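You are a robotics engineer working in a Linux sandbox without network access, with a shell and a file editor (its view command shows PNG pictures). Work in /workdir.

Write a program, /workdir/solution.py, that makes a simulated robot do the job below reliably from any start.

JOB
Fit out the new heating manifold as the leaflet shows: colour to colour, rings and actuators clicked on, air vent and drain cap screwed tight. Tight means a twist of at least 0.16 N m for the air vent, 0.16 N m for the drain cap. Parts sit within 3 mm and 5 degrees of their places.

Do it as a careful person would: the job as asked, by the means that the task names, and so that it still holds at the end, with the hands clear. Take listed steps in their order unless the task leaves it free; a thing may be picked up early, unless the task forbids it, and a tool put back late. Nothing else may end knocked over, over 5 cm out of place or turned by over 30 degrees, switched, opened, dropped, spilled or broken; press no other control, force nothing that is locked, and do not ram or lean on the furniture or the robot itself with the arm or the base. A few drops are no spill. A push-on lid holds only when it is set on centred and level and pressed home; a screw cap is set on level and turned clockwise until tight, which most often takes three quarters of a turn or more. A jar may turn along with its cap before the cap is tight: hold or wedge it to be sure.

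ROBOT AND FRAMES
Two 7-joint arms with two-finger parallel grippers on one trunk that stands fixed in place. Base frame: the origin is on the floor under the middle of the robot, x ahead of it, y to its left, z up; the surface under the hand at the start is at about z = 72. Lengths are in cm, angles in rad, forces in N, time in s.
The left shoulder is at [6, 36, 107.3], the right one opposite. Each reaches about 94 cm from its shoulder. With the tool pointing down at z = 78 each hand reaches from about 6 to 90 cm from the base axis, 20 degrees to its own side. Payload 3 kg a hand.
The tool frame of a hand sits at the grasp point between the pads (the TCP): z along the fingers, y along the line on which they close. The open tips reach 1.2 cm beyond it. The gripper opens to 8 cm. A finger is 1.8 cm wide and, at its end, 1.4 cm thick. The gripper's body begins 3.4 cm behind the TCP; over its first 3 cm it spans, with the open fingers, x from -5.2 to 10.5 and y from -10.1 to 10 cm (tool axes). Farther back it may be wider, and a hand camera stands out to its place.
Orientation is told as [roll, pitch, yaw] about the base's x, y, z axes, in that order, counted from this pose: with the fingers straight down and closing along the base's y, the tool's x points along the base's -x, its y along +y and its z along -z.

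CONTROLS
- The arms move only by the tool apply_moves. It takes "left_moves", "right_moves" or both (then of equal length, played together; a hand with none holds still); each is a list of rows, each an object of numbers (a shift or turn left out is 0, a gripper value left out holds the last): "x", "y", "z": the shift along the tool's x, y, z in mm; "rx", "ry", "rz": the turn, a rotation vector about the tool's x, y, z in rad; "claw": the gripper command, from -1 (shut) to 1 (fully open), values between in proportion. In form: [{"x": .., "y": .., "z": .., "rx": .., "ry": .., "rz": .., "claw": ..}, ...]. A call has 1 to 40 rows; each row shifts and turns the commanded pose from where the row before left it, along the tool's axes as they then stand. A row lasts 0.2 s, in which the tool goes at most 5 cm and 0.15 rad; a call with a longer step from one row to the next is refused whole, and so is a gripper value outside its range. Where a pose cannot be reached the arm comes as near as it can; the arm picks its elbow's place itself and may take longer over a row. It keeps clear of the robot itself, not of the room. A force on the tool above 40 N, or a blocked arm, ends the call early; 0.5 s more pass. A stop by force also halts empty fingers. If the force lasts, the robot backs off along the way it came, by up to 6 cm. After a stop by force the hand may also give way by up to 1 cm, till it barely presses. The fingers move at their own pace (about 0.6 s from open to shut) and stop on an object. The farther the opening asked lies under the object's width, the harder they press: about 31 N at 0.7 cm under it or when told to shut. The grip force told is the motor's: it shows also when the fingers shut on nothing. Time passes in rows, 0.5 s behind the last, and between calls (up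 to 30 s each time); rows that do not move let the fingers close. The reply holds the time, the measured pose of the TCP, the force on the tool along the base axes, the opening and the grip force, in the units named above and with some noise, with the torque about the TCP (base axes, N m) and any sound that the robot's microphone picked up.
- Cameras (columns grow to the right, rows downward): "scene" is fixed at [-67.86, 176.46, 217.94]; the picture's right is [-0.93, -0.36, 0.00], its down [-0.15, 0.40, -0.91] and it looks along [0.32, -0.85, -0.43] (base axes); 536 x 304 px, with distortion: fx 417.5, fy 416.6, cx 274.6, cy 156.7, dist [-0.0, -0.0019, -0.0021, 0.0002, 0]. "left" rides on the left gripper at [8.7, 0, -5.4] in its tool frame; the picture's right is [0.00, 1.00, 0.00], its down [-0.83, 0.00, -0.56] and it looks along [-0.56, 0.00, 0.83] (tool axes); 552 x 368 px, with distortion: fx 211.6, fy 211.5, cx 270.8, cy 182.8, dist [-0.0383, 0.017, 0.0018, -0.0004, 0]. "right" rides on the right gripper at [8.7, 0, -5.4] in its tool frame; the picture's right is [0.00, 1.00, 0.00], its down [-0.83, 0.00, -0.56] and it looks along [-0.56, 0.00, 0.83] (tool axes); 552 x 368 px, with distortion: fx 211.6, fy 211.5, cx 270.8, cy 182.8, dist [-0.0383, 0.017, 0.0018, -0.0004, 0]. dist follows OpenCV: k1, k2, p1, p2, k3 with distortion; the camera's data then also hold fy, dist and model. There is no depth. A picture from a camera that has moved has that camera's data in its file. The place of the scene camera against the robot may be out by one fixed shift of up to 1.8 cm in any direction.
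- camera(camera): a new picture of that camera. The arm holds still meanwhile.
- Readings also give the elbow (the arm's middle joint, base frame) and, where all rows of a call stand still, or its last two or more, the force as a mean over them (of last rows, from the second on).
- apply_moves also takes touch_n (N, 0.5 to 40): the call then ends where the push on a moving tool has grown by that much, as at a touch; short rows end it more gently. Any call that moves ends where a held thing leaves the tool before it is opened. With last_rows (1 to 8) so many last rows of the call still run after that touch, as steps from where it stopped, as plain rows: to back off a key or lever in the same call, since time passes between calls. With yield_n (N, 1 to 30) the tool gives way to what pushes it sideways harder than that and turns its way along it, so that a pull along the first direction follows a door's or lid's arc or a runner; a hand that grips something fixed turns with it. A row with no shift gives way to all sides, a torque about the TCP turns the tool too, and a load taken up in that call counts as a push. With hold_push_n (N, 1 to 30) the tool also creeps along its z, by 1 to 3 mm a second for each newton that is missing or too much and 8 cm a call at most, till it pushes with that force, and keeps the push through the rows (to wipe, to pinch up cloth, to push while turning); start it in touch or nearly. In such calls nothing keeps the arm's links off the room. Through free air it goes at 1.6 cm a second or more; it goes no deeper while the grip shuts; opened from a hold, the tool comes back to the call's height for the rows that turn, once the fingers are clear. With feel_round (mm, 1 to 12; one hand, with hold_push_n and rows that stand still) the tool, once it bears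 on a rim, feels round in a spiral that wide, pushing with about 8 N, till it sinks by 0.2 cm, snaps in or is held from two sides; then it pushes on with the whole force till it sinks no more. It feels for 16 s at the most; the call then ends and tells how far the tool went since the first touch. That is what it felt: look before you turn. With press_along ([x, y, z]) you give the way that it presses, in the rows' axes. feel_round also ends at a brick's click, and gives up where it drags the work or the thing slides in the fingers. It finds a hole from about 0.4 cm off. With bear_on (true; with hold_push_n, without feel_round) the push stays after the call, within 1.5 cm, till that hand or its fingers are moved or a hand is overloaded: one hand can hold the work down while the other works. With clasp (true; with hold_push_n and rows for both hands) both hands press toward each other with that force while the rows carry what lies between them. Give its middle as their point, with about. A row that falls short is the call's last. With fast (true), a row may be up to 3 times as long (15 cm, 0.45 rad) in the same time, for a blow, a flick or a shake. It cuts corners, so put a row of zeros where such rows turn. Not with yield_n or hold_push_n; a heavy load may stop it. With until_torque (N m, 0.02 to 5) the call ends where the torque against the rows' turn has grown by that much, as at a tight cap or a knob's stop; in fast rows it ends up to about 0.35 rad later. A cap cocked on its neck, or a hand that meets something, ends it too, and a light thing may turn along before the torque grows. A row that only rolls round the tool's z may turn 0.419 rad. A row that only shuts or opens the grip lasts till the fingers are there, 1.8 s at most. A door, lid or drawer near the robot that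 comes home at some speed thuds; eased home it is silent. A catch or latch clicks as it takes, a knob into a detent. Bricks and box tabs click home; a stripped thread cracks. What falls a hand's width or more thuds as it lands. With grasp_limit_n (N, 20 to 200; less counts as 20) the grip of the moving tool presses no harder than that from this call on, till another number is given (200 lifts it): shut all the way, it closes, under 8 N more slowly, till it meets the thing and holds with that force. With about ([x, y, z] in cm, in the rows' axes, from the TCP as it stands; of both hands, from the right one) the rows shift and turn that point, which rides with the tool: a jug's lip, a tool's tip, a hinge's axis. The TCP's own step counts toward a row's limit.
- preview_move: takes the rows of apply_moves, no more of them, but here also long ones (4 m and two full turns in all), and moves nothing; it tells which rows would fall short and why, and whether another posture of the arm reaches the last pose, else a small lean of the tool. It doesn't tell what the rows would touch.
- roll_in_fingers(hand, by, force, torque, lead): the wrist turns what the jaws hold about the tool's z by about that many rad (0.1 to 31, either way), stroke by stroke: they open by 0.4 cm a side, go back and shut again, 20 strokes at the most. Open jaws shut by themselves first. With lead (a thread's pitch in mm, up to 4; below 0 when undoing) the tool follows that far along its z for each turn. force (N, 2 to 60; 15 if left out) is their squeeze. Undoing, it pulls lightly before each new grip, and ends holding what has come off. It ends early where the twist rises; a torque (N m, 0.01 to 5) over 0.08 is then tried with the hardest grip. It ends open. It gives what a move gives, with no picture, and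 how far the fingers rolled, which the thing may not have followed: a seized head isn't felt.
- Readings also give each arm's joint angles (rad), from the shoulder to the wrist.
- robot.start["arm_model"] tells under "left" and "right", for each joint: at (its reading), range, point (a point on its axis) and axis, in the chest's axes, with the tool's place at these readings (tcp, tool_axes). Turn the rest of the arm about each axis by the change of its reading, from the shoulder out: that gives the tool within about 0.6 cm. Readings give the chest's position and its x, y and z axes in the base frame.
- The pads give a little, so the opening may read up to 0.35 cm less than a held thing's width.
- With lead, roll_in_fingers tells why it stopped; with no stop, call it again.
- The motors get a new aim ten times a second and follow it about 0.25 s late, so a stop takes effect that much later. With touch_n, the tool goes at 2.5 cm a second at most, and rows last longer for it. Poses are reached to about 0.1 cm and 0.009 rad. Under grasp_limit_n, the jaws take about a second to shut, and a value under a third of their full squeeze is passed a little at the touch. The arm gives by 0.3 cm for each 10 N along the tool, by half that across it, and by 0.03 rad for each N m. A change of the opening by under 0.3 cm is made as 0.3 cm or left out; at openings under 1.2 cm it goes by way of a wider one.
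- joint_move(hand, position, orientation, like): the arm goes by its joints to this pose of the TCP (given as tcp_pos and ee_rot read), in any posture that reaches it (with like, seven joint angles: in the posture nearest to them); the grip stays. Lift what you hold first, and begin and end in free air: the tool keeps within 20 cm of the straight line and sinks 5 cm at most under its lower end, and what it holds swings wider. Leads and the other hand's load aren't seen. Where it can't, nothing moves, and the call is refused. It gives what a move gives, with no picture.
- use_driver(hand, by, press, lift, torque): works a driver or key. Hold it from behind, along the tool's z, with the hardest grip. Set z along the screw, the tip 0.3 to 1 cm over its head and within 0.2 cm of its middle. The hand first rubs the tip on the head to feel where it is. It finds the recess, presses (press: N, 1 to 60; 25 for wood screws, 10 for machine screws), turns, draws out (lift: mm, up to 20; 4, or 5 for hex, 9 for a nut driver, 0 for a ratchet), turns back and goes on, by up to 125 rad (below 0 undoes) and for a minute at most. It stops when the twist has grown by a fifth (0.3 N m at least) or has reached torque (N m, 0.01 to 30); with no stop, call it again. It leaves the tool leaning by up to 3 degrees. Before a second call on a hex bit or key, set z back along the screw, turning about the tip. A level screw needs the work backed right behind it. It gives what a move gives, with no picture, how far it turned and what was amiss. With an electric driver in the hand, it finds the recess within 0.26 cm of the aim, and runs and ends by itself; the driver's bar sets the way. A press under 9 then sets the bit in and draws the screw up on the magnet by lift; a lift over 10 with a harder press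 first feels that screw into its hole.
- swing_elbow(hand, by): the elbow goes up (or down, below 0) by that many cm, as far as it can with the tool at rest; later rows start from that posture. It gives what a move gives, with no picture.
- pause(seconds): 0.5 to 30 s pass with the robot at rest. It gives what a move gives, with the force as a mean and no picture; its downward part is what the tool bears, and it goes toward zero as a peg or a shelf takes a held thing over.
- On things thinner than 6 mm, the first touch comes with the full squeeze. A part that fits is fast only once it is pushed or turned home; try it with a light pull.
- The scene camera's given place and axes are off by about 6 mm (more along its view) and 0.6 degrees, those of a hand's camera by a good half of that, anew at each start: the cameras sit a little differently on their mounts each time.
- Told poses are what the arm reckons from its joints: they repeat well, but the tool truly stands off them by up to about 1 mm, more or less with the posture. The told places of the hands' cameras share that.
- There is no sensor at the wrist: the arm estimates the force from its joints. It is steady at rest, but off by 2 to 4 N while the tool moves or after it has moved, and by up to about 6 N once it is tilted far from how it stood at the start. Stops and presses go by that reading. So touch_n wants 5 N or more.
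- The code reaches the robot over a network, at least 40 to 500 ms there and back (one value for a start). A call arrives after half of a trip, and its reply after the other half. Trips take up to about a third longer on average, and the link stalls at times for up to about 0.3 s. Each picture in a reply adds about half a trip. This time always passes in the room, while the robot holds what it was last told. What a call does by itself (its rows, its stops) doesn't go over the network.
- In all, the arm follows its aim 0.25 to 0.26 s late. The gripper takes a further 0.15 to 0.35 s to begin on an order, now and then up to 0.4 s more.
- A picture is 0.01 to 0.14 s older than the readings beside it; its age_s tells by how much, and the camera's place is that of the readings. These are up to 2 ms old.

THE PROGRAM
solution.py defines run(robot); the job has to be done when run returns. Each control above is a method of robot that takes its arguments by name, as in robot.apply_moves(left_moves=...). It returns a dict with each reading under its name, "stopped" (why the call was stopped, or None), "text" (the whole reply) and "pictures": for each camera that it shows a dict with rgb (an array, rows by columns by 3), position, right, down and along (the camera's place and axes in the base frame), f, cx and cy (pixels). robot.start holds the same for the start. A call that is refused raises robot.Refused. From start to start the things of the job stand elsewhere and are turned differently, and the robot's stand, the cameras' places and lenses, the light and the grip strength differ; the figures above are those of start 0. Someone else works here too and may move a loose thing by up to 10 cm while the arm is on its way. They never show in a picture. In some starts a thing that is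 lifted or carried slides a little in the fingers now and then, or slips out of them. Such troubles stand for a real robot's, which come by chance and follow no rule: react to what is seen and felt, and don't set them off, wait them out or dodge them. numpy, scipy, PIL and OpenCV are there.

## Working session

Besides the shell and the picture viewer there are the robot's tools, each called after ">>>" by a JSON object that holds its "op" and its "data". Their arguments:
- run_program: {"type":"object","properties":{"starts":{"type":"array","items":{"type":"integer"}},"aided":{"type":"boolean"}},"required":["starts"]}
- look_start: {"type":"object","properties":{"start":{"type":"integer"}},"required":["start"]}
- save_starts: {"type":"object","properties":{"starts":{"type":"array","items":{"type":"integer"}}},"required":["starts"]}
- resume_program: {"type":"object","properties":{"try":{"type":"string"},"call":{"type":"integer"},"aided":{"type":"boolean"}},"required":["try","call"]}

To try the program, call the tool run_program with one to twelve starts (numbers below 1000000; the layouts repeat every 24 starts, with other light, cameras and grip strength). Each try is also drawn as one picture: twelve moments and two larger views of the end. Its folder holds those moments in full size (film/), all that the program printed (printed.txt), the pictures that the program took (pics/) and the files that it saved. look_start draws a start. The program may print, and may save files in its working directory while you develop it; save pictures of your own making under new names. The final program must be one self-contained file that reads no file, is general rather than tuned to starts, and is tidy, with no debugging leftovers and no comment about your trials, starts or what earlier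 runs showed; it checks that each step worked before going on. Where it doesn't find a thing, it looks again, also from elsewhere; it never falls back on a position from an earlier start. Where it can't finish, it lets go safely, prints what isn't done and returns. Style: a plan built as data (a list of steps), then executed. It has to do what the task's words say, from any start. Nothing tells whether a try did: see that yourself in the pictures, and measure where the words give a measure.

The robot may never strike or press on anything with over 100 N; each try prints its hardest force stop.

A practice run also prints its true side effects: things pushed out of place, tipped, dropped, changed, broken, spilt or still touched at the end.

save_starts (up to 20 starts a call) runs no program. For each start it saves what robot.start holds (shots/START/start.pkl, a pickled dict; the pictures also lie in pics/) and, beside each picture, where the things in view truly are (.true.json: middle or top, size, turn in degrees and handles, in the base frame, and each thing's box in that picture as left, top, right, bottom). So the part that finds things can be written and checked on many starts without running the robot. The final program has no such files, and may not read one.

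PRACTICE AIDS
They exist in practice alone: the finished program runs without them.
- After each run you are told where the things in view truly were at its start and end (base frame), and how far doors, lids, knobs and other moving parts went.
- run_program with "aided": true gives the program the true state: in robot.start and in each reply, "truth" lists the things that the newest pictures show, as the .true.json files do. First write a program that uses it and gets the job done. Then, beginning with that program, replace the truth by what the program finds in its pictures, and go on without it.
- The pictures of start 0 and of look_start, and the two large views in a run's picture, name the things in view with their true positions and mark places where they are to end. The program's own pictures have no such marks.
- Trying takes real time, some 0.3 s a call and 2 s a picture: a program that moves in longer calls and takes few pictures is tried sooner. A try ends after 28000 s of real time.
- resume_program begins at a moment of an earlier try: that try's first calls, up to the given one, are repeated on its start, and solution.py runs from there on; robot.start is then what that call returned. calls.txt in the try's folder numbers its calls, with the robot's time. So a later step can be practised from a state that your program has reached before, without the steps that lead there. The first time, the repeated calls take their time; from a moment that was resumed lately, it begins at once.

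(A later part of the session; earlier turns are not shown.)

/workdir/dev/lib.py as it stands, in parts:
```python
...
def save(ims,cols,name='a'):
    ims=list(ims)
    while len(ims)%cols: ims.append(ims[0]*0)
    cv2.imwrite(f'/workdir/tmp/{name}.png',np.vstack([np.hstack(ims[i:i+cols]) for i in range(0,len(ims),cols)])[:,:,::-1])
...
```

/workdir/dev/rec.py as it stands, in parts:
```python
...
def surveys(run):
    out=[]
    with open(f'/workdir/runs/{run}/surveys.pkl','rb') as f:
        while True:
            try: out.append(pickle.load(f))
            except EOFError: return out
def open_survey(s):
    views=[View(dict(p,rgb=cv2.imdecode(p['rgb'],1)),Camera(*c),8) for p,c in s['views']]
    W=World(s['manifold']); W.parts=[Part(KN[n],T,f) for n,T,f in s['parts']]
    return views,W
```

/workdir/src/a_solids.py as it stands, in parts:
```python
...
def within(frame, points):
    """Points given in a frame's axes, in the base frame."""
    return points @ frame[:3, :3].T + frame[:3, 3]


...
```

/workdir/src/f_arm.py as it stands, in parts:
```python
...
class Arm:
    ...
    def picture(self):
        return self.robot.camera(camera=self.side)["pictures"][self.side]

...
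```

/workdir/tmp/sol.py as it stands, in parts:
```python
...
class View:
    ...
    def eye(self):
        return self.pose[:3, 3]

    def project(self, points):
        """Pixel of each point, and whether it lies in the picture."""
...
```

>>> {"op": "run_program", "data": {"starts": [92,94,103,104,107,108,109,112,120,97,98,99]}}

```text
start 92: the program ran to its end; ended at 1669 s after 851 calls; force stops 0; side effects: none; picture: runs/032_start92/film.png
truly, at the start (base frame, cm): valve insert middle [64.6, 28.0, 74.4], turned -90.0 degrees; flow meter middle [62.6, -23.3, 75.7], turned -160.0 degrees; valve insert middle [68.7, 29.7, 74.4], turned -161.0 degrees; flow meter middle [73.4, -17.8, 75.7], turned -104.0 degrees; valve insert middle [81.2, 28.7, 74.4], turned -161.0 degrees; flow meter middle [68.0, -18.4, 75.7], turned -29.0 degrees; valve insert middle [91.9, 30.4, 73.5], turned 24.0 degrees; flow meter middle [85.0, -18.0, 75.7], turned -90.0 degrees; blue thermometer middle [64.7, 42.6, 74.3], turned -13.0 degrees; red thermometer middle [83.5, 42.1, 74.3], turned -165.0 degrees; red actuator middle [78.2, -31.6, 75.5], turned -90.0 degrees; locking ring middle [65.6, 36.1, 73.7], turned -83.0 degrees; yellow actuator middle [65.3, -34.8, 74.8], turned 24.0 degrees; locking ring middle [71.4, 34.8, 73.7], turned -90.0 degrees; green actuator middle [84.2, -26.2, 74.8], turned 23.0 degrees; locking ring middle [76.1, 32.5, 73.7], turned -141.0 degrees
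truly, at the end (base frame, cm): flow meter middle [82.9, 6.9, 80.2], turned -137.0 degrees; flow meter middle [82.8, -3.1, 80.2], turned -121.0 degrees; blue thermometer middle [74.9, 17.9, 78.7], turned -30.0 degrees; red thermometer middle [83.0, 17.8, 78.7], turned 162.0 degrees; red actuator middle [74.9, 11.9, 80.6], turned -71.0 degrees; locking ring middle [82.8, 1.9, 79.7], turned -88.0 degrees; yellow actuator middle [74.9, 6.9, 80.6], turned 94.0 degrees; locking ring middle [82.9, 6.9, 79.7], turned -92.0 degrees; green actuator middle [74.8, 1.9, 80.6], turned 108.0 degrees; locking ring middle [82.9, 11.9, 79.7], turned -141.0 degrees; blue actuator middle [74.8, -3.1, 80.6], turned -67.0 degrees; locking ring middle [82.8, -3.1, 79.7], turned 56.0 degrees; air vent middle [82.7, -9.1, 80.5], turned 6.0 degrees; drain cap middle [74.7, -9.1, 78.8], turned -92.0 degrees; hand towel middle [61.0, -75.0, 88.1], its own corners [[46.5, -98.1, 88.1], [76.4, -96.9, 88.1], [74.9, -52.6, 88.1], [45.0, -53.9, 88.1]], 100% lying open; soap bar drawer middle [63.8, -68.5, 77.6], slid to 0.0 (shut 0.0, open 27.0)
truly, parts that move: soap bar drawer slides from 0 (shut) to 270 (open) mm: 0 at the start, 0 to 0 on the way, 0 at the end
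locking ring: the fingers did not close on the locking ring
locking ring: the fingers did not close on the locking ring

start 94: the program ran to its end; ended at 1304 s after 803 calls; force stops 0; side effects: none; picture: runs/032_start94/film.png
truly, at the start (base frame, cm): valve insert middle [91.8, 35.5, 73.5], turned 50.0 degrees; flow meter middle [85.2, -17.9, 75.7], turned 85.0 degrees; valve insert middle [91.3, 41.3, 73.5], turned 137.0 degrees; flow meter middle [71.4, -13.0, 75.7], turned -90.0 degrees; valve insert middle [78.2, 33.0, 74.4], turned -90.0 degrees; flow meter middle [75.1, -14.6, 75.7], turned -81.0 degrees; valve insert middle [80.7, 36.7, 74.4], turned 101.0 degrees; flow meter middle [82.0, -13.7, 75.7], turned 166.0 degrees; blue thermometer middle [73.1, 49.2, 74.3], turned 131.0 degrees; red thermometer middle [84.4, 56.5, 73.4], turned 60.0 degrees; red actuator middle [78.2, -26.6, 75.5], turned -90.0 degrees; locking ring middle [70.9, 35.7, 73.7], turned 179.0 degrees; yellow actuator middle [62.6, -19.4, 74.8], turned -84.0 degrees; locking ring middle [68.2, 40.5, 73.7], turned -61.0 degrees; green actuator middle [85.0, -26.6, 75.5], turned -90.0 degrees; locking ring middle [78.1, 41.5, 73.7], turned -152.0 degrees
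truly, at the end (base frame, cm): flow meter middle [82.9, 17.0, 80.2], turned -88.0 degrees; flow meter middle [82.9, 12.1, 80.2], turned -82.0 degrees; flow meter middle [82.9, 7.1, 80.2], turned 152.0 degrees; blue thermometer middle [74.9, 23.0, 78.7], turned 111.0 degrees; red thermometer middle [82.9, 23.1, 78.7], turned -6.0 degrees; red actuator middle [74.9, 17.1, 80.6], turned -82.0 degrees; locking ring middle [82.9, 17.1, 79.7], turned -175.0 degrees; yellow actuator middle [74.9, 12.1, 80.6], turned 159.0 degrees; locking ring middle [82.8, 2.1, 79.7], turned -79.0 degrees; green actuator middle [74.9, 7.1, 80.6], turned -68.0 degrees; locking ring middle [82.9, 7.1, 79.7], turned -163.0 degrees; blue actuator middle [74.8, 2.1, 80.6], turned -63.0 degrees; locking ring middle [82.9, 12.1, 79.7], turned 97.0 degrees; air vent middle [82.8, -3.9, 80.5], turned -143.0 degrees; drain cap middle [74.8, -3.9, 78.8], turned 137.0 degrees; hand towel middle [61.0, -70.0, 88.1], its own corners [[46.5, -93.1, 88.1], [76.4, -91.9, 88.1], [74.9, -47.6, 88.1], [45.0, -48.9, 88.1]], 100% lying open
drain cap: things have moved near the drain cap

start 103: the program ran to its end; ended at 1352 s after 816 calls; force stops 0; side effects: none; picture: runs/032_start103/film.png
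truly, at the start (base frame, cm): valve insert middle [91.3, 24.4, 73.5], turned -46.0 degrees; flow meter middle [61.5, -14.0, 75.7], turned 93.0 degrees; valve insert middle [90.2, 19.7, 73.5], turned -172.0 degrees; flow meter middle [72.5, -30.3, 75.7], turned 78.0 degrees; valve insert middle [82.4, 16.3, 74.4], turned 7.0 degrees; flow meter middle [67.7, -28.7, 75.7], turned -36.0 degrees; valve insert middle [82.3, 21.0, 74.4], turned 167.0 degrees; flow meter middle [85.0, -28.0, 75.7], turned -90.0 degrees; blue thermometer middle [63.2, 34.6, 74.3], turned -110.0 degrees; red thermometer middle [77.6, 40.9, 73.4], turned 132.0 degrees; red actuator middle [78.2, -41.6, 75.5], turned -90.0 degrees; locking ring middle [74.1, 16.5, 73.7], turned -75.0 degrees; yellow actuator middle [62.6, -34.6, 74.8], turned -128.0 degrees; locking ring middle [71.4, 24.8, 73.7], turned -90.0 degrees; green actuator middle [85.0, -41.6, 75.5], turned -90.0 degrees; locking ring middle [68.7, 18.6, 73.7], turned -130.0 degrees
truly, at the end (base frame, cm): flow meter middle [82.8, -7.9, 80.2], turned 99.0 degrees; flow meter middle [82.8, -12.9, 80.2], turned -42.0 degrees; flow meter middle [82.8, -2.9, 80.2], turned -111.0 degrees; blue thermometer middle [74.8, 8.1, 78.7], turned -130.0 degrees; red thermometer middle [82.8, 8.1, 78.7], turned 56.0 degrees; red actuator middle [74.8, 2.1, 80.6], turned -55.0 degrees; locking ring middle [82.8, 2.1, 79.7], turned -92.0 degrees; yellow actuator middle [74.8, -2.9, 80.6], turned -68.0 degrees; locking ring middle [82.8, -7.9, 79.7], turned -64.0 degrees; green actuator middle [74.8, -7.9, 80.6], turned -70.0 degrees; locking ring middle [82.8, -2.9, 79.7], turned -102.0 degrees; blue actuator middle [74.8, -12.9, 80.6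], turned -128.0 degrees; locking ring middle [82.8, -12.9, 79.7], turned -100.0 degrees; air vent middle [82.8, -18.9, 80.5], turned 128.0 degrees; drain cap middle [74.8, -18.9, 78.8], turned -80.0 degrees; soap bar drawer middle [63.8, -78.5, 77.6], slid to 0.0 (shut 0.0, open 27.0)
truly, parts that move: soap bar drawer slides from 0 (shut) to 270 (open) mm: 0 at the start, 0 to 0 on the way, 0 at the end

start 104: the program ran to its end; ended at 1398 s after 795 calls; force stops 0; side effects: none; picture: runs/032_start104/film.png
truly, at the start (base frame, cm): valve insert middle [64.6, 18.0, 74.4], turned -90.0 degrees; flow meter middle [60.9, -5.0, 75.7], turned 14.0 degrees; valve insert middle [82.7, 16.7, 74.4], turned -109.0 degrees; flow meter middle [71.4, -28.0, 75.7], turned -90.0 degrees; valve insert middle [77.7, 26.7, 74.4], turned -27.0 degrees; flow meter middle [78.2, -28.0, 75.7], turned -90.0 degrees; valve insert middle [91.4, 27.2, 73.5], turned -123.0 degrees; flow meter middle [85.0, -28.0, 75.7], turned -90.0 degrees; blue thermometer middle [65.9, 13.0, 74.3], turned -128.0 degrees; red thermometer middle [79.8, 40.1, 73.4], turned 28.0 degrees; red actuator middle [78.2, -41.6, 75.5], turned -90.0 degrees; locking ring middle [64.6, 24.8, 73.7], turned -90.0 degrees; yellow actuator middle [65.3, -36.3, 74.8], turned 41.0 degrees; locking ring middle [74.6, 20.3, 73.7], turned 34.0 degrees; green actuator middle [85.0, -41.6, 75.5], turned -90.0 degrees; locking ring middle [82.6, 23.7, 73.7], turned 73.0 degrees
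truly, at the end (base frame, cm): flow meter middle [82.9, 1.9, 80.2], turned 37.0 degrees; flow meter middle [82.8, -13.0, 80.2], turned -87.0 degrees; flow meter middle [82.9, -8.0, 80.2], turned -71.0 degrees; flow meter middle [82.9, -3.0, 80.2], turned -96.0 degrees; blue thermometer middle [75.0, 8.1, 78.7], turned -125.0 degrees; red thermometer middle [82.9, 8.0, 78.7], turned -4.0 degrees; red actuator middle [74.9, 2.0, 80.6], turned -56.0 degrees; locking ring middle [82.9, -3.0, 79.7], turned -68.0 degrees; yellow actuator middle [74.9, -3.0, 80.6], turned -112.0 degrees; locking ring middle [82.9, 2.0, 79.7], turned 74.0 degrees; green actuator middle [74.8, -8.0, 80.6], turned -76.0 degrees; locking ring middle [82.8, -8.0, 79.7], turned 158.0 degrees; blue actuator middle [74.8, -13.0, 80.6], turned -76.0 degrees; locking ring middle [82.8, -13.0, 79.7], turned -101.0 degrees; air vent middle [82.8, -19.0, 80.5], turned -154.0 degrees; drain cap middle [74.8, -19.0, 78.8], turned -56.0 degrees

start 107: the program ran to its end; ended at 1505 s after 856 calls; force stops 0; side effects: none; picture: runs/032_start107/film.png
truly, at the start (base frame, cm): valve insert middle [62.4, 28.9, 74.4], turned 14.0 degrees; flow meter middle [66.8, -16.1, 75.7], turned -140.0 degrees; valve insert middle [91.5, 25.5, 73.5], turned 75.0 degrees; flow meter middle [71.4, -23.0, 75.7], turned -90.0 degrees; valve insert middle [70.7, 24.9, 74.4], turned 125.0 degrees; flow meter middle [67.7, -24.7, 75.7], turned -167.0 degrees; valve insert middle [92.3, 28.7, 73.0], turned 162.0 degrees; flow meter middle [78.3, -25.3, 75.7], turned 130.0 degrees; blue thermometer middle [77.3, 34.7, 74.3], turned 172.0 degrees; red thermometer middle [82.7, 44.5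, 73.4], turned -153.0 degrees; red actuator middle [78.2, -36.6, 75.5], turned -90.0 degrees; locking ring middle [66.5, 30.1, 73.7], turned 0.0 degrees; yellow actuator middle [64.8, -29.9, 74.8], turned 164.0 degrees; locking ring middle [71.4, 29.8, 73.7], turned -90.0 degrees; green actuator middle [84.4, -28.3, 74.8], turned 146.0 degrees; locking ring middle [78.4, 26.2, 73.7], turned -102.0 degrees
truly, at the end (base frame, cm): flow meter middle [82.8, 6.9, 80.2], turned -111.0 degrees; flow meter middle [82.9, 1.9, 80.2], turned -109.0 degrees; flow meter middle [82.8, -8.0, 80.2], turned -150.0 degrees; flow meter middle [82.8, -3.0, 80.2], turned 109.0 degrees; blue thermometer middle [74.8, 13.1, 78.7], turned 161.0 degrees; red thermometer middle [82.9, 13.0, 78.7], turned 165.0 degrees; red actuator middle [74.8, 7.0, 80.6], turned -50.0 degrees; locking ring middle [82.8, -3.0, 79.7], turned 56.0 degrees; yellow actuator middle [74.8, 2.0, 80.6], turned -131.0 degrees; locking ring middle [82.8, -8.0, 79.7], turned -10.0 degrees; green actuator middle [74.8, -3.0, 80.6], turned 127.0 degrees; locking ring middle [82.8, 2.0, 79.7], turned -76.0 degrees; blue actuator middle [74.8, -8.0, 80.6], turned -122.0 degrees; locking ring middle [82.8, 7.0, 79.7], turned 34.0 degrees; air vent middle [82.8, -14.0, 80.5], turned 107.0 degrees; drain cap middle [74.8, -14.0, 78.8], turned -103.0 degrees
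truly, parts that move: soap bar drawer slides from 0 (shut) to 270 (open) mm: 0 at the start, 0 to 0 on the way, 0 at the end
drain cap: something is in the way of setting the blue actuator down

start 108: the program ran to its end; ended at 1618 s after 796 calls; force stops 0; side effects: none; picture: runs/032_start108/film.png
truly, at the start (base frame, cm): valve insert middle [62.5, 34.3, 74.4], turned 118.0 degrees; flow meter middle [67.9, 2.4, 75.7], turned 110.0 degrees; valve insert middle [88.0, 39.9, 74.4], turned 139.0 degrees; flow meter middle [71.4, -13.0, 75.7], turned -90.0 degrees; valve insert middle [72.1, 35.3, 74.4], turned -16.0 degrees; flow meter middle [78.2, -13.0, 75.7], turned -90.0 degrees; valve insert middle [92.7, 36.3, 73.5], turned -120.0 degrees; flow meter middle [73.7, -21.6, 75.7], turned 45.0 degrees; blue thermometer middle [67.4, 24.9, 74.3], turned -104.0 degrees; red thermometer middle [82.5, 55.5, 73.4], turned 1.0 degrees; red actuator middle [78.2, -26.6, 75.5], turned -90.0 degrees; locking ring middle [62.2, 41.4, 73.7], turned -23.0 degrees; yellow actuator middle [62.1, -27.3, 74.8], turned -62.0 degrees; locking ring middle [68.9, 39.6, 73.7], turned 8.0 degrees; green actuator middle [83.9, -26.3, 74.8], turned 28.0 degrees; locking ring middle [78.2, 39.8, 73.7], turned -90.0 degrees
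truly, at the end (base frame, cm): flow meter middle [82.9, 16.9, 80.2], turned 126.0 degrees; blue thermometer middle [75.0, 23.0, 78.7], turned -103.0 degrees; red thermometer middle [83.0, 23.0, 78.7], turned -49.0 degrees; red actuator middle [74.9, 17.0, 80.6], turned -88.0 degrees; locking ring middle [82.9, 1.9, 79.7], turned -36.0 degrees; yellow actuator middle [74.9, 12.0, 80.6], turned -131.0 degrees; locking ring middle [82.9, 6.9, 79.7], turned -9.0 degrees; green actuator middle [74.9, 7.0, 80.6], turned 102.0 degrees; locking ring middle [82.9, 11.9, 79.7], turned -99.0 degrees; blue actuator middle [74.9, 2.0, 80.6], turned -67.0 degrees; locking ring middle [82.9, 16.9, 79.7], turned 11.0 degrees; air vent middle [82.9, -4.1, 80.5], turned -165.0 degrees; drain cap middle [74.9, -4.0, 78.8], turned 118.0 degrees; hand towel middle [61.0, -69.9, 88.1], its own corners [[46.5, -93.1, 88.1], [76.4, -91.8, 88.1], [74.9, -47.7, 88.1], [45.1, -48.8, 88.1]], 100% lying open; soap bar drawer middle [63.8, -63.5, 77.6], slid to 0.0 (shut 0.0, open 27.0); moth block drawer middle [96.2, -63.5, 77.6], slid to 0.0 (shut 0.0, open 27.0)
truly, parts that move: soap bar drawer slides from 0 (shut) to 270 (open) mm: 0 at the start, 0 to 0 on the way, 0 at the end; moth block drawer slides from 0 (shut) to 270 (open) mm: 0 at the start, 0 to 0 on the way, 0 at the end

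start 109: the program ran to its end; ended at 1350 s after 786 calls; force stops 0; side effects: none; picture: runs/032_start109/film.png
truly, at the start (base frame, cm): valve insert middle [71.1, 30.5, 74.4], turned 144.0 degrees; flow meter middle [65.9, -7.8, 75.7], turned 124.0 degrees; valve insert middle [92.0, 34.5, 73.5], turned -93.0 degrees; flow meter middle [71.4, -18.0, 75.7], turned -90.0 degrees; valve insert middle [78.2, 28.0, 74.4], turned -90.0 degrees; flow meter middle [78.2, -18.0, 75.7], turned -90.0 degrees; valve insert middle [73.3, 26.4, 74.4], turned 84.0 degrees; flow meter middle [83.4, -20.6, 75.7], turned -87.0 degrees; blue thermometer middle [66.1, 43.7, 74.3], turned -149.0 degrees; red thermometer middle [83.6, 45.4, 73.4], turned 80.0 degrees; red actuator middle [79.3, -33.9, 74.8], turned -47.0 degrees; locking ring middle [64.6, 34.8, 73.7], turned -90.0 degrees; yellow actuator middle [63.1, -26.7, 74.8], turned 180.0 degrees; locking ring middle [70.4, 36.9, 73.7], turned -79.0 degrees; green actuator middle [84.0, -27.3, 74.8], turned 161.0 degrees; locking ring middle [78.2, 34.8, 73.7], turned -90.0 degrees
truly, at the end (base frame, cm): flow meter middle [82.9, 11.9, 80.2], turned 169.0 degrees; flow meter middle [82.9, 6.9, 80.2], turned -115.0 degrees; flow meter middle [82.8, -3.0, 80.2], turned -112.0 degrees; blue thermometer middle [74.9, 18.1, 78.7], turned -167.0 degrees; red thermometer middle [83.0, 18.0, 78.7], turned 77.0 degrees; red actuator middle [74.9, 12.0, 80.6], turned 121.0 degrees; locking ring middle [82.8, -3.1, 79.7], turned -34.0 degrees; yellow actuator middle [74.9, 7.0, 80.6], turned 128.0 degrees; locking ring middle [82.8, 1.9, 79.7], turned -72.0 degrees; green actuator middle [74.8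, 2.0, 80.6], turned -112.0 degrees; locking ring middle [82.9, 6.9, 79.7], turned -103.0 degrees; blue actuator middle [74.8, -3.0, 80.6], turned -59.0 degrees; locking ring middle [82.9, 11.9, 79.7], turned -72.0 degrees; air vent middle [82.8, -9.1, 80.5], turned -31.0 degrees; drain cap middle [74.8, -9.0, 78.8], turned -57.0 degrees; hand towel middle [61.0, -75.0, 88.1], its own corners [[46.5, -98.1, 88.1], [76.4, -96.9, 88.1], [74.9, -52.6, 88.1], [45.0, -53.9, 88.1]], 100% lying open
drain cap: the fingers did not close on the drain cap

start 112: the program ran to its end; ended at 1688 s after 909 calls; force stops 0; side effects: none; picture: runs/032_start112/film.png
truly, at the start (base frame, cm): valve insert middle [65.5, 20.2, 74.4], turned -161.0 degrees; flow meter middle [64.4, 2.8, 75.7], turned -65.0 degrees; valve insert middle [92.5, 24.3, 73.0], turned 27.0 degrees; flow meter middle [71.4, -28.0, 75.7], turned -90.0 degrees; valve insert middle [78.2, 18.0, 74.4], turned -90.0 degrees; flow meter middle [83.8, -32.0, 75.7], turned -5.0 degrees; valve insert middle [85.0, 18.0, 74.4], turned -90.0 degrees; flow meter middle [85.0, -28.0, 75.7], turned -90.0 degrees; blue thermometer middle [60.8, 30.1, 74.3], turned -108.0 degrees; red thermometer middle [84.1, 40.1, 73.4], turned -70.0 degrees; red actuator middle [78.2, -38.4, 74.8], turned -29.0 degrees; locking ring middle [64.6, 24.8, 73.7], turned -90.0 degrees; yellow actuator middle [64.7, -16.4, 74.8], turned -14.0 degrees; locking ring middle [71.4, 24.8, 73.7], turned -90.0 degrees; green actuator middle [85.0, -41.6, 75.5], turned -90.0 degrees; locking ring middle [76.7, 22.6, 73.7], turned 52.0 degrees
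truly, at the end (base frame, cm): flow meter middle [82.9, 1.9, 80.2], turned -47.0 degrees; flow meter middle [82.9, -8.1, 80.2], turned -82.0 degrees; flow meter middle [82.8, -13.1, 80.2], turned -5.0 degrees; flow meter middle [82.9, -3.1, 80.2], turned -110.0 degrees; blue thermometer middle [75.0, 8.0, 78.7], turned -111.0 degrees; red thermometer middle [83.0, 7.9, 78.7], turned -92.0 degrees; red actuator middle [74.9, 2.0, 80.6], turned 124.0 degrees; locking ring middle [82.8, -8.1, 79.7], turned -92.0 degrees; yellow actuator middle [74.9, -3.0, 80.6], turned 109.0 degrees; locking ring middle [82.9, -3.1, 79.7], turned -62.0 degrees; green actuator middle [74.8, -8.0, 80.6], turned -74.0 degrees; locking ring middle [82.9, 1.9, 79.7], turned 65.0 degrees; blue actuator middle [74.8, -13.0, 80.6], turned -111.0 degrees; locking ring middle [82.8, -13.1, 79.7], turned -134.0 degrees; air vent middle [82.8, -19.1, 80.5], turned -75.0 degrees; drain cap middle [74.8, -19.0, 78.8], turned 6.0 degrees
locking ring: the fingers did not close on the locking ring
red actuator: the part slipped out of the fingers

start 120: the program ran to its end; ended at 2522 s after 1153 calls; force stops 0; side effects: none; picture: runs/032_start120/film.png
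truly, at the start (base frame, cm): valve insert middle [76.1, 25.7, 74.4], turned -174.0 degrees; flow meter middle [61.2, -22.5, 75.7], turned -26.0 degrees; valve insert middle [67.7, 17.6, 74.4], turned -11.0 degrees; flow meter middle [71.4, -28.0, 75.7], turned -90.0 degrees; valve insert middle [80.3, 17.4, 74.4], turned 26.0 degrees; flow meter middle [75.7, -31.7, 75.7], turned 101.0 degrees; valve insert middle [83.4, 24.9, 74.4], turned 171.0 degrees; flow meter middle [85.0, -28.0, 75.7], turned -90.0 degrees; blue thermometer middle [69.3, 29.8, 74.3], turned -91.0 degrees; red thermometer middle [81.9, 32.8, 74.3], turned -34.0 degrees; red actuator middle [78.2, -41.6, 75.5], turned -90.0 degrees; locking ring middle [73.2, 15.8, 73.7], turned -178.0 degrees; yellow actuator middle [64.5, -37.1, 74.8], turned 29.0 degrees; locking ring middle [68.4, 23.3, 73.7], turned -17.0 degrees; green actuator middle [85.0, -41.6, 75.5], turned -90.0 degrees; locking ring middle [90.8, 19.0, 72.8], turned 95.0 degrees
truly, at the end (base frame, cm): flow meter middle [82.9, 2.0, 80.2], turned 9.0 degrees; flow meter middle [82.9, -8.0, 80.2], turned -78.0 degrees; flow meter middle [82.9, -13.0, 80.2], turned 102.0 degrees; flow meter middle [83.0, -3.0, 80.2], turned -98.0 degrees; blue thermometer middle [75.0, 7.9, 78.7], turned -94.0 degrees; red thermometer middle [83.0, 8.0, 78.7], turned -53.0 degrees; red actuator middle [74.9, 2.0, 80.6], turned -48.0 degrees; locking ring middle [82.9, 1.9, 79.7], turned -154.0 degrees; yellow actuator middle [74.9, -3.0, 80.6], turned 84.0 degrees; locking ring middle [82.9, -3.1, 79.7], turned 59.0 degrees; green actuator middle [74.9, -8.0, 80.6], turned -61.0 degrees; locking ring middle [82.9, -13.1, 79.7], turned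 155.0 degrees; blue actuator middle [74.9, -13.0, 80.6], turned -63.0 degrees; locking ring middle [82.9, -8.1, 79.7], turned 32.0 degrees; air vent middle [82.9, -19.1, 80.5], turned 125.0 degrees; drain cap middle [74.9, -19.0, 78.8], turned -122.0 degrees
flow meter: the part slipped out of the fingers
locking ring: things have moved near the locking ring
locking ring: the part slipped out of the fingers
locking ring: the part slipped out of the fingers
red actuator: the part slipped out of the fingers
blue thermometer: the part slipped out of the fingers

start 97: the program ran to its end; ended at 1303 s after 844 calls; force stops 0; side effects: none; picture: runs/032_start97/film.png
truly, at the start (base frame, cm): valve insert middle [66.6, 23.8, 74.4], turned -99.0 degrees; flow meter middle [65.4, -32.8, 75.7], turned 108.0 degrees; valve insert middle [71.3, 26.8, 74.4], turned 147.0 degrees; flow meter middle [71.4, -23.0, 75.7], turned -90.0 degrees; valve insert middle [79.1, 26.4, 74.4], turned -4.0 degrees; flow meter middle [76.3, -25.5, 75.7], turned 64.0 degrees; valve insert middle [83.1, 24.1, 74.4], turned 56.0 degrees; flow meter middle [85.0, -23.0, 75.7], turned -90.0 degrees; blue thermometer middle [61.9, 18.8, 74.3], turned -89.0 degrees; red thermometer middle [78.5, 38.5, 74.3], turned -24.0 degrees; red actuator middle [78.2, -36.6, 75.5], turned -90.0 degrees; locking ring middle [62.4, 31.2, 73.7], turned 44.0 degrees; yellow actuator middle [64.0, -8.7, 74.8], turned 101.0 degrees; locking ring middle [90.2, 25.1, 73.3], turned -119.0 degrees; green actuator middle [85.0, -36.6, 75.5], turned -90.0 degrees; locking ring middle [79.9, 31.1, 73.7], turned 14.0 degrees
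truly, at the end (base frame, cm): flow meter middle [82.8, -8.0, 80.2], turned 121.0 degrees; flow meter middle [82.9, -3.0, 80.2], turned 40.0 degrees; flow meter middle [82.8, 7.0, 80.2], turned -99.0 degrees; blue thermometer middle [74.8, 13.0, 78.7], turned -85.0 degrees; red thermometer middle [82.9, 13.0, 78.7], turned -65.0 degrees; red actuator middle [74.8, 7.0, 80.6], turned -41.0 degrees; locking ring middle [82.8, 2.0, 79.7], turned 48.0 degrees; yellow actuator middle [74.8, 2.0, 80.6], turned -131.0 degrees; locking ring middle [82.8, -8.0, 79.7], turned -56.0 degrees; green actuator middle [74.8, -3.0, 80.6], turned -54.0 degrees; locking ring middle [82.8, 7.0, 79.7], turned 28.0 degrees; blue actuator middle [74.8, -8.0, 80.6], turned -127.0 degrees; locking ring middle [82.8, -3.0, 79.7], turned 32.0 degrees; air vent middle [82.8, -14.0, 80.5], turned 136.0 degrees; drain cap middle [74.8, -14.0, 78.8], turned -158.0 degrees; soap bar drawer middle [63.8, -73.5, 77.6], slid to 0.0 (shut 0.0, open 27.0)
truly, parts that move: soap bar drawer slides from 0 (shut) to 270 (open) mm: 0 at the start, 0 to 0 on the way, 0 at the end; moth block drawer slides from 0 (shut) to 270 (open) mm: 0 at the start, 0 to 0 on the way, 0 at the end
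red actuator: the part slipped out of the fingers

start 98: the program ran to its end; ended at 1478 s after 794 calls; force stops 0; side effects: none; picture: runs/032_start98/film.png
truly, at the start (base frame, cm): valve insert middle [81.1, 26.4, 74.4], turned -136.0 degrees; flow meter middle [87.1, -27.3, 75.7], turned 176.0 degrees; valve insert middle [74.3, 28.9, 74.4], turned -178.0 degrees; flow meter middle [71.4, -18.0, 75.7], turned -90.0 degrees; valve insert middle [87.5, 36.9, 74.4], turned -172.0 degrees; flow meter middle [78.2, -18.0, 75.7], turned -90.0 degrees; valve insert middle [91.9, 35.5, 73.5], turned 86.0 degrees; flow meter middle [83.0, -23.7, 75.7], turned 171.0 degrees; blue thermometer middle [63.6, 13.0, 74.3], turned 141.0 degrees; red thermometer middle [81.0, 43.8, 74.3], turned 147.0 degrees; red actuator middle [78.2, -31.6, 75.5], turned -90.0 degrees; locking ring middle [67.0, 36.0, 73.7], turned -179.0 degrees; yellow actuator middle [62.0, -11.6, 74.8], turned 56.0 degrees; locking ring middle [82.4, 35.9, 73.7], turned -95.0 degrees; green actuator middle [85.0, -34.7, 74.8], turned -178.0 degrees; locking ring middle [65.5, 31.2, 73.7], turned 128.0 degrees
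truly, at the end (base frame, cm): flow meter middle [82.8, -3.0, 80.2], turned 177.0 degrees; flow meter middle [82.9, 11.9, 80.2], turned -104.0 degrees; flow meter middle [82.9, 7.0, 80.2], turned -110.0 degrees; blue thermometer middle [74.9, 18.0, 78.7], turned 134.0 degrees; red thermometer middle [82.9, 18.0, 78.7], turned 100.0 degrees; red actuator middle [74.9, 12.0, 80.6], turned -71.0 degrees; locking ring middle [82.8, 2.0, 79.7], turned 172.0 degrees; yellow actuator middle [74.8, 7.0, 80.6], turned -156.0 degrees; locking ring middle [82.9, 12.0, 79.7], turned -103.0 degrees; green actuator middle [74.8, 2.0, 80.6], turned 134.0 degrees; locking ring middle [82.8, 7.0, 79.7], turned 149.0 degrees; blue actuator middle [74.8, -3.0, 80.6], turned -64.0 degrees; locking ring middle [82.8, -3.0, 79.7], turned 134.0 degrees; air vent middle [82.8, -9.0, 80.5], turned -82.0 degrees; drain cap middle [74.8, -9.0, 78.8], turned 107.0 degrees; hand towel middle [61.0, -75.0, 88.1], its own corners [[46.5, -98.1, 88.1], [76.4, -96.9, 88.1], [74.9, -52.6, 88.1], [45.0, -53.9, 88.1]], 100% lying open
blue actuator: the part slipped out of the fingers

start 99: the program ran to its end; ended at 1344 s after 802 calls; force stops 0; side effects: none; picture: runs/032_start99/film.png
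truly, at the start (base frame, cm): valve insert middle [62.5, 29.0, 74.4], turned 21.0 degrees; flow meter middle [61.0, -22.7, 75.7], turned 124.0 degrees; valve insert middle [71.4, 28.0, 74.4], turned -90.0 degrees; flow meter middle [73.8, -20.1, 75.7], turned 29.0 degrees; valve insert middle [86.5, 37.7, 74.4], turned -175.0 degrees; flow meter middle [78.2, -18.0, 75.7], turned -90.0 degrees; valve insert middle [67.0, 29.9, 74.4], turned 5.0 degrees; flow meter middle [83.1, -24.1, 75.7], turned -111.0 degrees; blue thermometer middle [62.9, 19.2, 74.3], turned -93.0 degrees; red thermometer middle [85.3, 48.0, 73.4], turned -143.0 degrees; red actuator middle [78.2, -31.6, 75.5], turned -90.0 degrees; locking ring middle [64.6, 34.8, 73.7], turned -90.0 degrees; yellow actuator middle [62.1, -28.4, 74.8], turned 72.0 degrees; locking ring middle [87.2, 29.8, 73.7], turned -122.0 degrees; green actuator middle [67.7, -22.7, 74.8], turned 67.0 degrees; locking ring middle [80.2, 32.1, 73.7], turned 18.0 degrees
truly, at the end (base frame, cm): flow meter middle [82.9, 11.8, 80.2], turned 145.0 degrees; flow meter middle [82.9, 1.8, 80.2], turned 13.0 degrees; flow meter middle [82.8, 6.8, 80.2], turned -112.0 degrees; flow meter middle [82.8, -3.2, 80.2], turned -126.0 degrees; blue thermometer middle [74.9, 17.8, 78.7], turned -93.0 degrees; red thermometer middle [82.8, 17.9, 78.7], turned 165.0 degrees; red actuator middle [74.9, 11.9, 80.6], turned -63.0 degrees; locking ring middle [82.8, 1.9, 79.7], turned -103.0 degrees; yellow actuator middle [74.8, 6.9, 80.6], turned 179.0 degrees; locking ring middle [82.8, 6.9, 79.7], turned 173.0 degrees; green actuator middle [74.8, 1.9, 80.6], turned -109.0 degrees; locking ring middle [82.9, 11.9, 79.7], turned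 -16.0 degrees; blue actuator middle [74.8, -3.1, 80.6], turned -110.0 degrees; locking ring middle [82.8, -3.1, 79.7], turned -11.0 degrees; air vent middle [82.8, -9.1, 80.5], turned -59.0 degrees; drain cap middle [74.8, -9.1, 78.8], turned 171.0 degrees
locking ring: things have moved near the locking ring
```

```bash
cd /workdir && grep -h LEANT runs/032*/log.txt | head; for r in 92 107 109 112; do echo "== $r"; grep -B6 -A5 '!!' runs/032_start$r/log.txt | grep -v "outline\|on seat" | cut -c1-210 | head -32; done
```

```text
   LEANT the right wrist leant on something, up to 9 N [ 71.01 -36.27  76.09] [-0.28  0.87  0.11  1.7   1.14  0.95  0.73] calls 43
   LEANT the right wrist leant on something, up to 24 N [ 71.06 -36.2   76.09] [-0.28  0.87  0.11  1.7   1.14  0.95  0.74] calls 44
   LEANT the right wrist leant on something, up to 10 N [ 71.03 -36.22  77.03] [-0.28  0.85  0.11  1.71  1.14  0.96  0.75] calls 45
== 92
   pressed 0.05 19.4
   seated 0.78 proud -0.04
   >> locking ring left [89.47 37.92 72.98] set down [67.32 11.01 72.9 ] 8.04 lean 19.95 30.0 calls 407
   pick 0.82 0.84 shift [0.26 0.02 0.08] tilt [ 0.08 -0.03 -0.02] q [ 0.1   1.18 -0.18  0.97  0.01  0.68  0.29]
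   no grip [-0.39 -0.04  0.54] 
   !! locking ring the fingers did not close on the locking ring [89.78 37.84 75.  ] calls 415
   survey [78.81  4.42 72.9 ] missing []
     new locking ring [89.63 37.95 72.96] 12.45 [5.19 0.81]
   >> locking ring left [89.63 37.95 72.96] set down [67.32 11.01 72.9 ] 7.79 lean 18.87 30.0 calls 446
   pick 0.82 0.83 shift [ 0.15 -0.04  0.09] tilt [ 0.08  0.06 -0.02] q [ 0.08  1.18 -0.16  0.97  0.09  0.68 -0.04]
   no grip [-0.33  0.03  0.54] 
   !! locking ring the fingers did not close on the locking ring [89.85 37.92 74.74] calls 458
   survey [78.81  4.42 72.9 ] missing []
     new locking ring [89.63 37.92 72.95] 10.82 [5.24 0.81]
   >> locking ring left [89.63 37.92 72.95] set down [ 68.31 -11.49  72.9 ] 7.84 lean 27.63 37.5 calls 488
== 107
   pick 0.92 0.84 shift [-0.06 -0.04  0.01] tilt [0.   0.01 0.  ] q [-0.25  1.15  0.38  0.92 -0.28  1.78 -2.98]
   grip 3.72 of 3.7 off [ 0.05 -0.04  0.03] F [-0.1  1.1  2.2]
   hold 0.95 shift [0.03 0.02 0.05] tilt [-0.01  0.01] q [-0.28  0.84  0.11  1.71  1.13  0.96  0.75]
   LEANT the right wrist leant on something, up to 9 N [ 71.01 -36.27  76.09] [-0.28  0.87  0.11  1.7   1.14  0.95  0.73] calls 43
   LEANT the right wrist leant on something, up to 24 N [ 71.06 -36.2   76.09] [-0.28  0.87  0.11  1.7   1.14  0.95  0.74] calls 44
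   down [0.   0.29 0.81] d pose is now the measured one F [-3.2  0.6  1. ]
   !! drain cap something is in the way of setting the blue actuator down [ 71.06 -36.2   76.09] calls 44
   LEANT the right wrist leant on something, up to 10 N [ 71.03 -36.22  77.03] [-0.28  0.85  0.11  1.71  1.14  0.96  0.75] calls 45
   hold 0.94 shift [ 0.02 -0.05  0.04] tilt [0. 0.] q [-0.3   0.72  0.22  1.92  1.7   0.59  0.63]
   down [-0.01  0.02  0.04]  F [-1.1  2.9  2.9]
   twisted right [ 70.56 -36.14  75.19] [-0.3   0.8   0.22  1.88  1.75  0.59  0.56]
   untwisted [ 62.   -29.95 104.01] [ 0.    0.08  0.1   2.05 -0.01  1.01  0.12] 
== 109
     new valve insert [92.08 34.41 73.55] 0.0 [2.87 0.55]
   >> drain cap right [ 71.44 -24.8   73.8 ] fit [74.86 -8.99 77.95] 0.63 lean 0.26 0.26 calls 30
   pick 0.83 0.94 shift [-0.03  0.06  0.  ] tilt [0. 0. 0.] q [ 0.04  0.72  0.15  1.74 -0.16  0.7  -0.71]
   bore 0.83 24 0.07092969
   grip 0.0 of 2.68 off [ 0.02 -0.05  0.06] F [-2.5  1.7 -1.2]
   no grip [ 0.02 -0.05  0.06] 
   !! drain cap the fingers did not close on the drain cap [ 71.43 -24.79  74.56] calls 43
   survey [78.84  4.5  72.9 ] missing []
     new drain cap [ 66.32 -20.7   73.8 ] 0.0 [4.98 0.69]
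   >> drain cap right [ 66.32 -20.7   73.8 ] fit [74.83 -8.99 77.95] 1.14 lean 7.5 7.5 calls 73
== 112
   seated 0.83 proud -0.04
   >> locking ring right [64.59 24.81 73.7 ] fit [82.84 -3.02 78.9 ] 4.32 lean 22.5 22.5 calls 374
   pick 0.79 0.92 shift [-0.03 -0.02  0.  ] tilt [0. 0. 0.] q [ 0.52  1.23  0.46  1.   -0.37  0.63 -0.32]
   bore 0.66 24 0.03512826
   grip 0.0 of 2.8 off [ 0.02  0.   -0.04] F [-0.7 -0.7  1.4]
   no grip [ 0.02  0.   -0.04] 
   !! locking ring the fingers did not close on the locking ring [64.46 24.51 74.6 ] calls 382
   survey [78.78 -5.55 72.9 ] missing []
     new locking ring [68.88 30.64 73.7 ] 0.0 [6.04 0.8 ]
   >> locking ring left [71.4 24.8 73.7] set down [69.28 12.02 72.9 ] 4.45 lean 0.26 0.26 calls 413
--
   seated 0.12 proud 0.0
   >> red actuator right [ 78.37 -38.08  74.78] set down [68.52  0.84 74.78] 6.18 lean 0.26 0.26 calls 695
   pick 0.89 0.89 shift [ 0.   -0.01  0.  ] tilt [0.01 0.01 0.  ] q [-0.31  0.96  0.37  1.34 -0.39  0.91 -2.26]
   grip 3.66 of 3.7 off [ 0.02 -0.04  0.03] F [-1.4 -1.1  2.8]
   hold -0.03 shift [0.03 0.01 0.13] tilt [0. 0.] q [ 0.45  0.84  0.09  1.62 -0.1   0.7   0.06]
   !! red actuator the part slipped out of the fingers [65.08 -1.15 77.82] calls 707
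   survey [78.81 -5.53 72.9 ] missing []
   >> red actuator left [66.28 -0.42 74.78] fit [74.84  1.99 78.  ] 3.79 lean 45.0 45.0 calls 739
   pick 0.9 0.89 shift [0.05 0.04 0.  ] tilt [0. 0. 0.] q [ 1.04  0.83 -0.44  1.73 -0.87  0.58 -1.11]
   grip 3.67 of 3.7 off [ 0.   -0.07  0.02] F [1.9 0.7 2.8]
```

```bash
cd /workdir/dev && cat rec.py t34.py | head -60
```

```text
from lib import *
ALL=[CAP,VENT,METER,RING,INSERT,*ACTUATORS.values(),RED_DIAL,BLUE_DIAL]; KN={k.name:k for k in ALL}
def records(run):
    out=[]
    with open(f'/workdir/runs/{run}/record.pkl','rb') as f:
        while True:
            try: out.append(pickle.load(f))
            except EOFError: return out
def unpack(r):
    p=dict(r['picture'],rgb=cv2.imdecode(r['picture']['rgb'],1)); v=View(p,Camera(*r['camera']),r['opening'])
    W=World(r['manifold']); W.parts=[Part(KN[n],T,f) for n,T,f in r['others']]; part=Part(KN[r['kind']],r['expected']); W.parts.append(part)
    return v,W,part
def crop(v,W,part,sc=3,half=110,poses=()):
    im=draw(v,part.solids,sc,W.scene([part]))
    for T in poses: im=draw(v,placed(part.kind.shape,T),sc,W.scene([part]),(255,0,255),im)
    c=((v.project(part.middle)[0]+.5)*sc).astype(int); im=np.pad(im,((half,half),(half,half),(0,0)))
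    c=np.clip(c,0,np.array(im.shape[1::-1])-2*half)
    return rot(im[c[1]:c[1]+2*half,c[0]:c[0]+2*half])
import json,os
def pics(run,a,b):
    """Views of the pictures taken in calls a..b, with the cameras as calibrated in the record."""
    cams={}
    for r in records(run): cams[r['side']]=Camera(*r['camera'])
    out=[]
    for f in sorted(glob.glob(f'/workdir/runs/{run}/pics/*.png'),key=lambda f:int(os.path.basename(f).split('_')[0])):
        n,side=os.path.basename(f)[:-4].split('_')[:2]
        if a<=int(n)<=b and side in cams:
            p=json.load(open(f[:-4]+'.json')); p['rgb']=cv2.imread(f)[:,:,::-1].copy(); v=View(p,cams[side],8); v.n=int(n); out.append(v)
    return out
def surveys(run):
    out=[]
    with open(f'/workdir/runs/{run}/surveys.pkl','rb') as f:
        while True:
            try: out.append(pickle.load(f))
            except EOFError: return out
def open_survey(s):
    views=[View(dict(p,rgb=cv2.imdecode(p['rgb'],1)),Camera(*c),8) for p,c in s['views']]
    W=World(s['manifold']); W.parts=[Part(KN[n],T,f) for n,T,f in s['parts']]
    return views,W
from rec import *
run=sys.argv[1]; s=surveys(run)[int(sys.argv[2])]; views,W=open_survey(s); pt=np.array(list(map(float,sys.argv[3:6])))
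ims=[]
for v in sorted([v for v in views if v.project(pt)[1]],key=lambda v:np.linalg.norm(v.eye-pt))[:6]:
    sc=4; half=200
    im=draw(v,W.scene(),sc); c=((v.project(pt)[0]+.5)*sc).astype(int); im=np.pad(im,((half,half),(half,half),(0,0)))
    ims.append(rot(im[c[1]:c[1]+2*half,c[0]:c[0]+2*half]))
save(ims,3); print([(p.kind.name,p.middle.round(2),p.pose[:3,2].round(2)) for p in W.parts if np.linalg.norm(p.middle-pt)<5])
```

```bash
cd /workdir/dev && cat > t42.py <<'EOF'
from rec import *
def line(im,v,a,b,col):
    P=np.linspace(a,b,200); px,ins=v.project(P)
    for p in px[ins]: cv2.circle(im,(int(p[0]),int(p[1])),0,col,-1)
ims=[]
for run in sys.argv[1:]:
    views,W=open_survey(surveys(run)[0])
    for v in views:
        if v.eye[1]<-25:
            im=np.ascontiguousarray(v.picture['rgb']).copy()
            for y,col in ((-53,(255,0,0)),(-55,(255,255,0)),(-57,(0,255,0)),(-61,(0,128,255))):
                line(im,v,within(W.board,np.array([-50,y,15.1])),within(W.board,np.array([40,y,15.1])),col)
            ims.append(im)
save(ims,3)
EOF
OMP_NUM_THREADS=1 python3 t42.py 032_start108 032_start109
```

```text
(no output)
```

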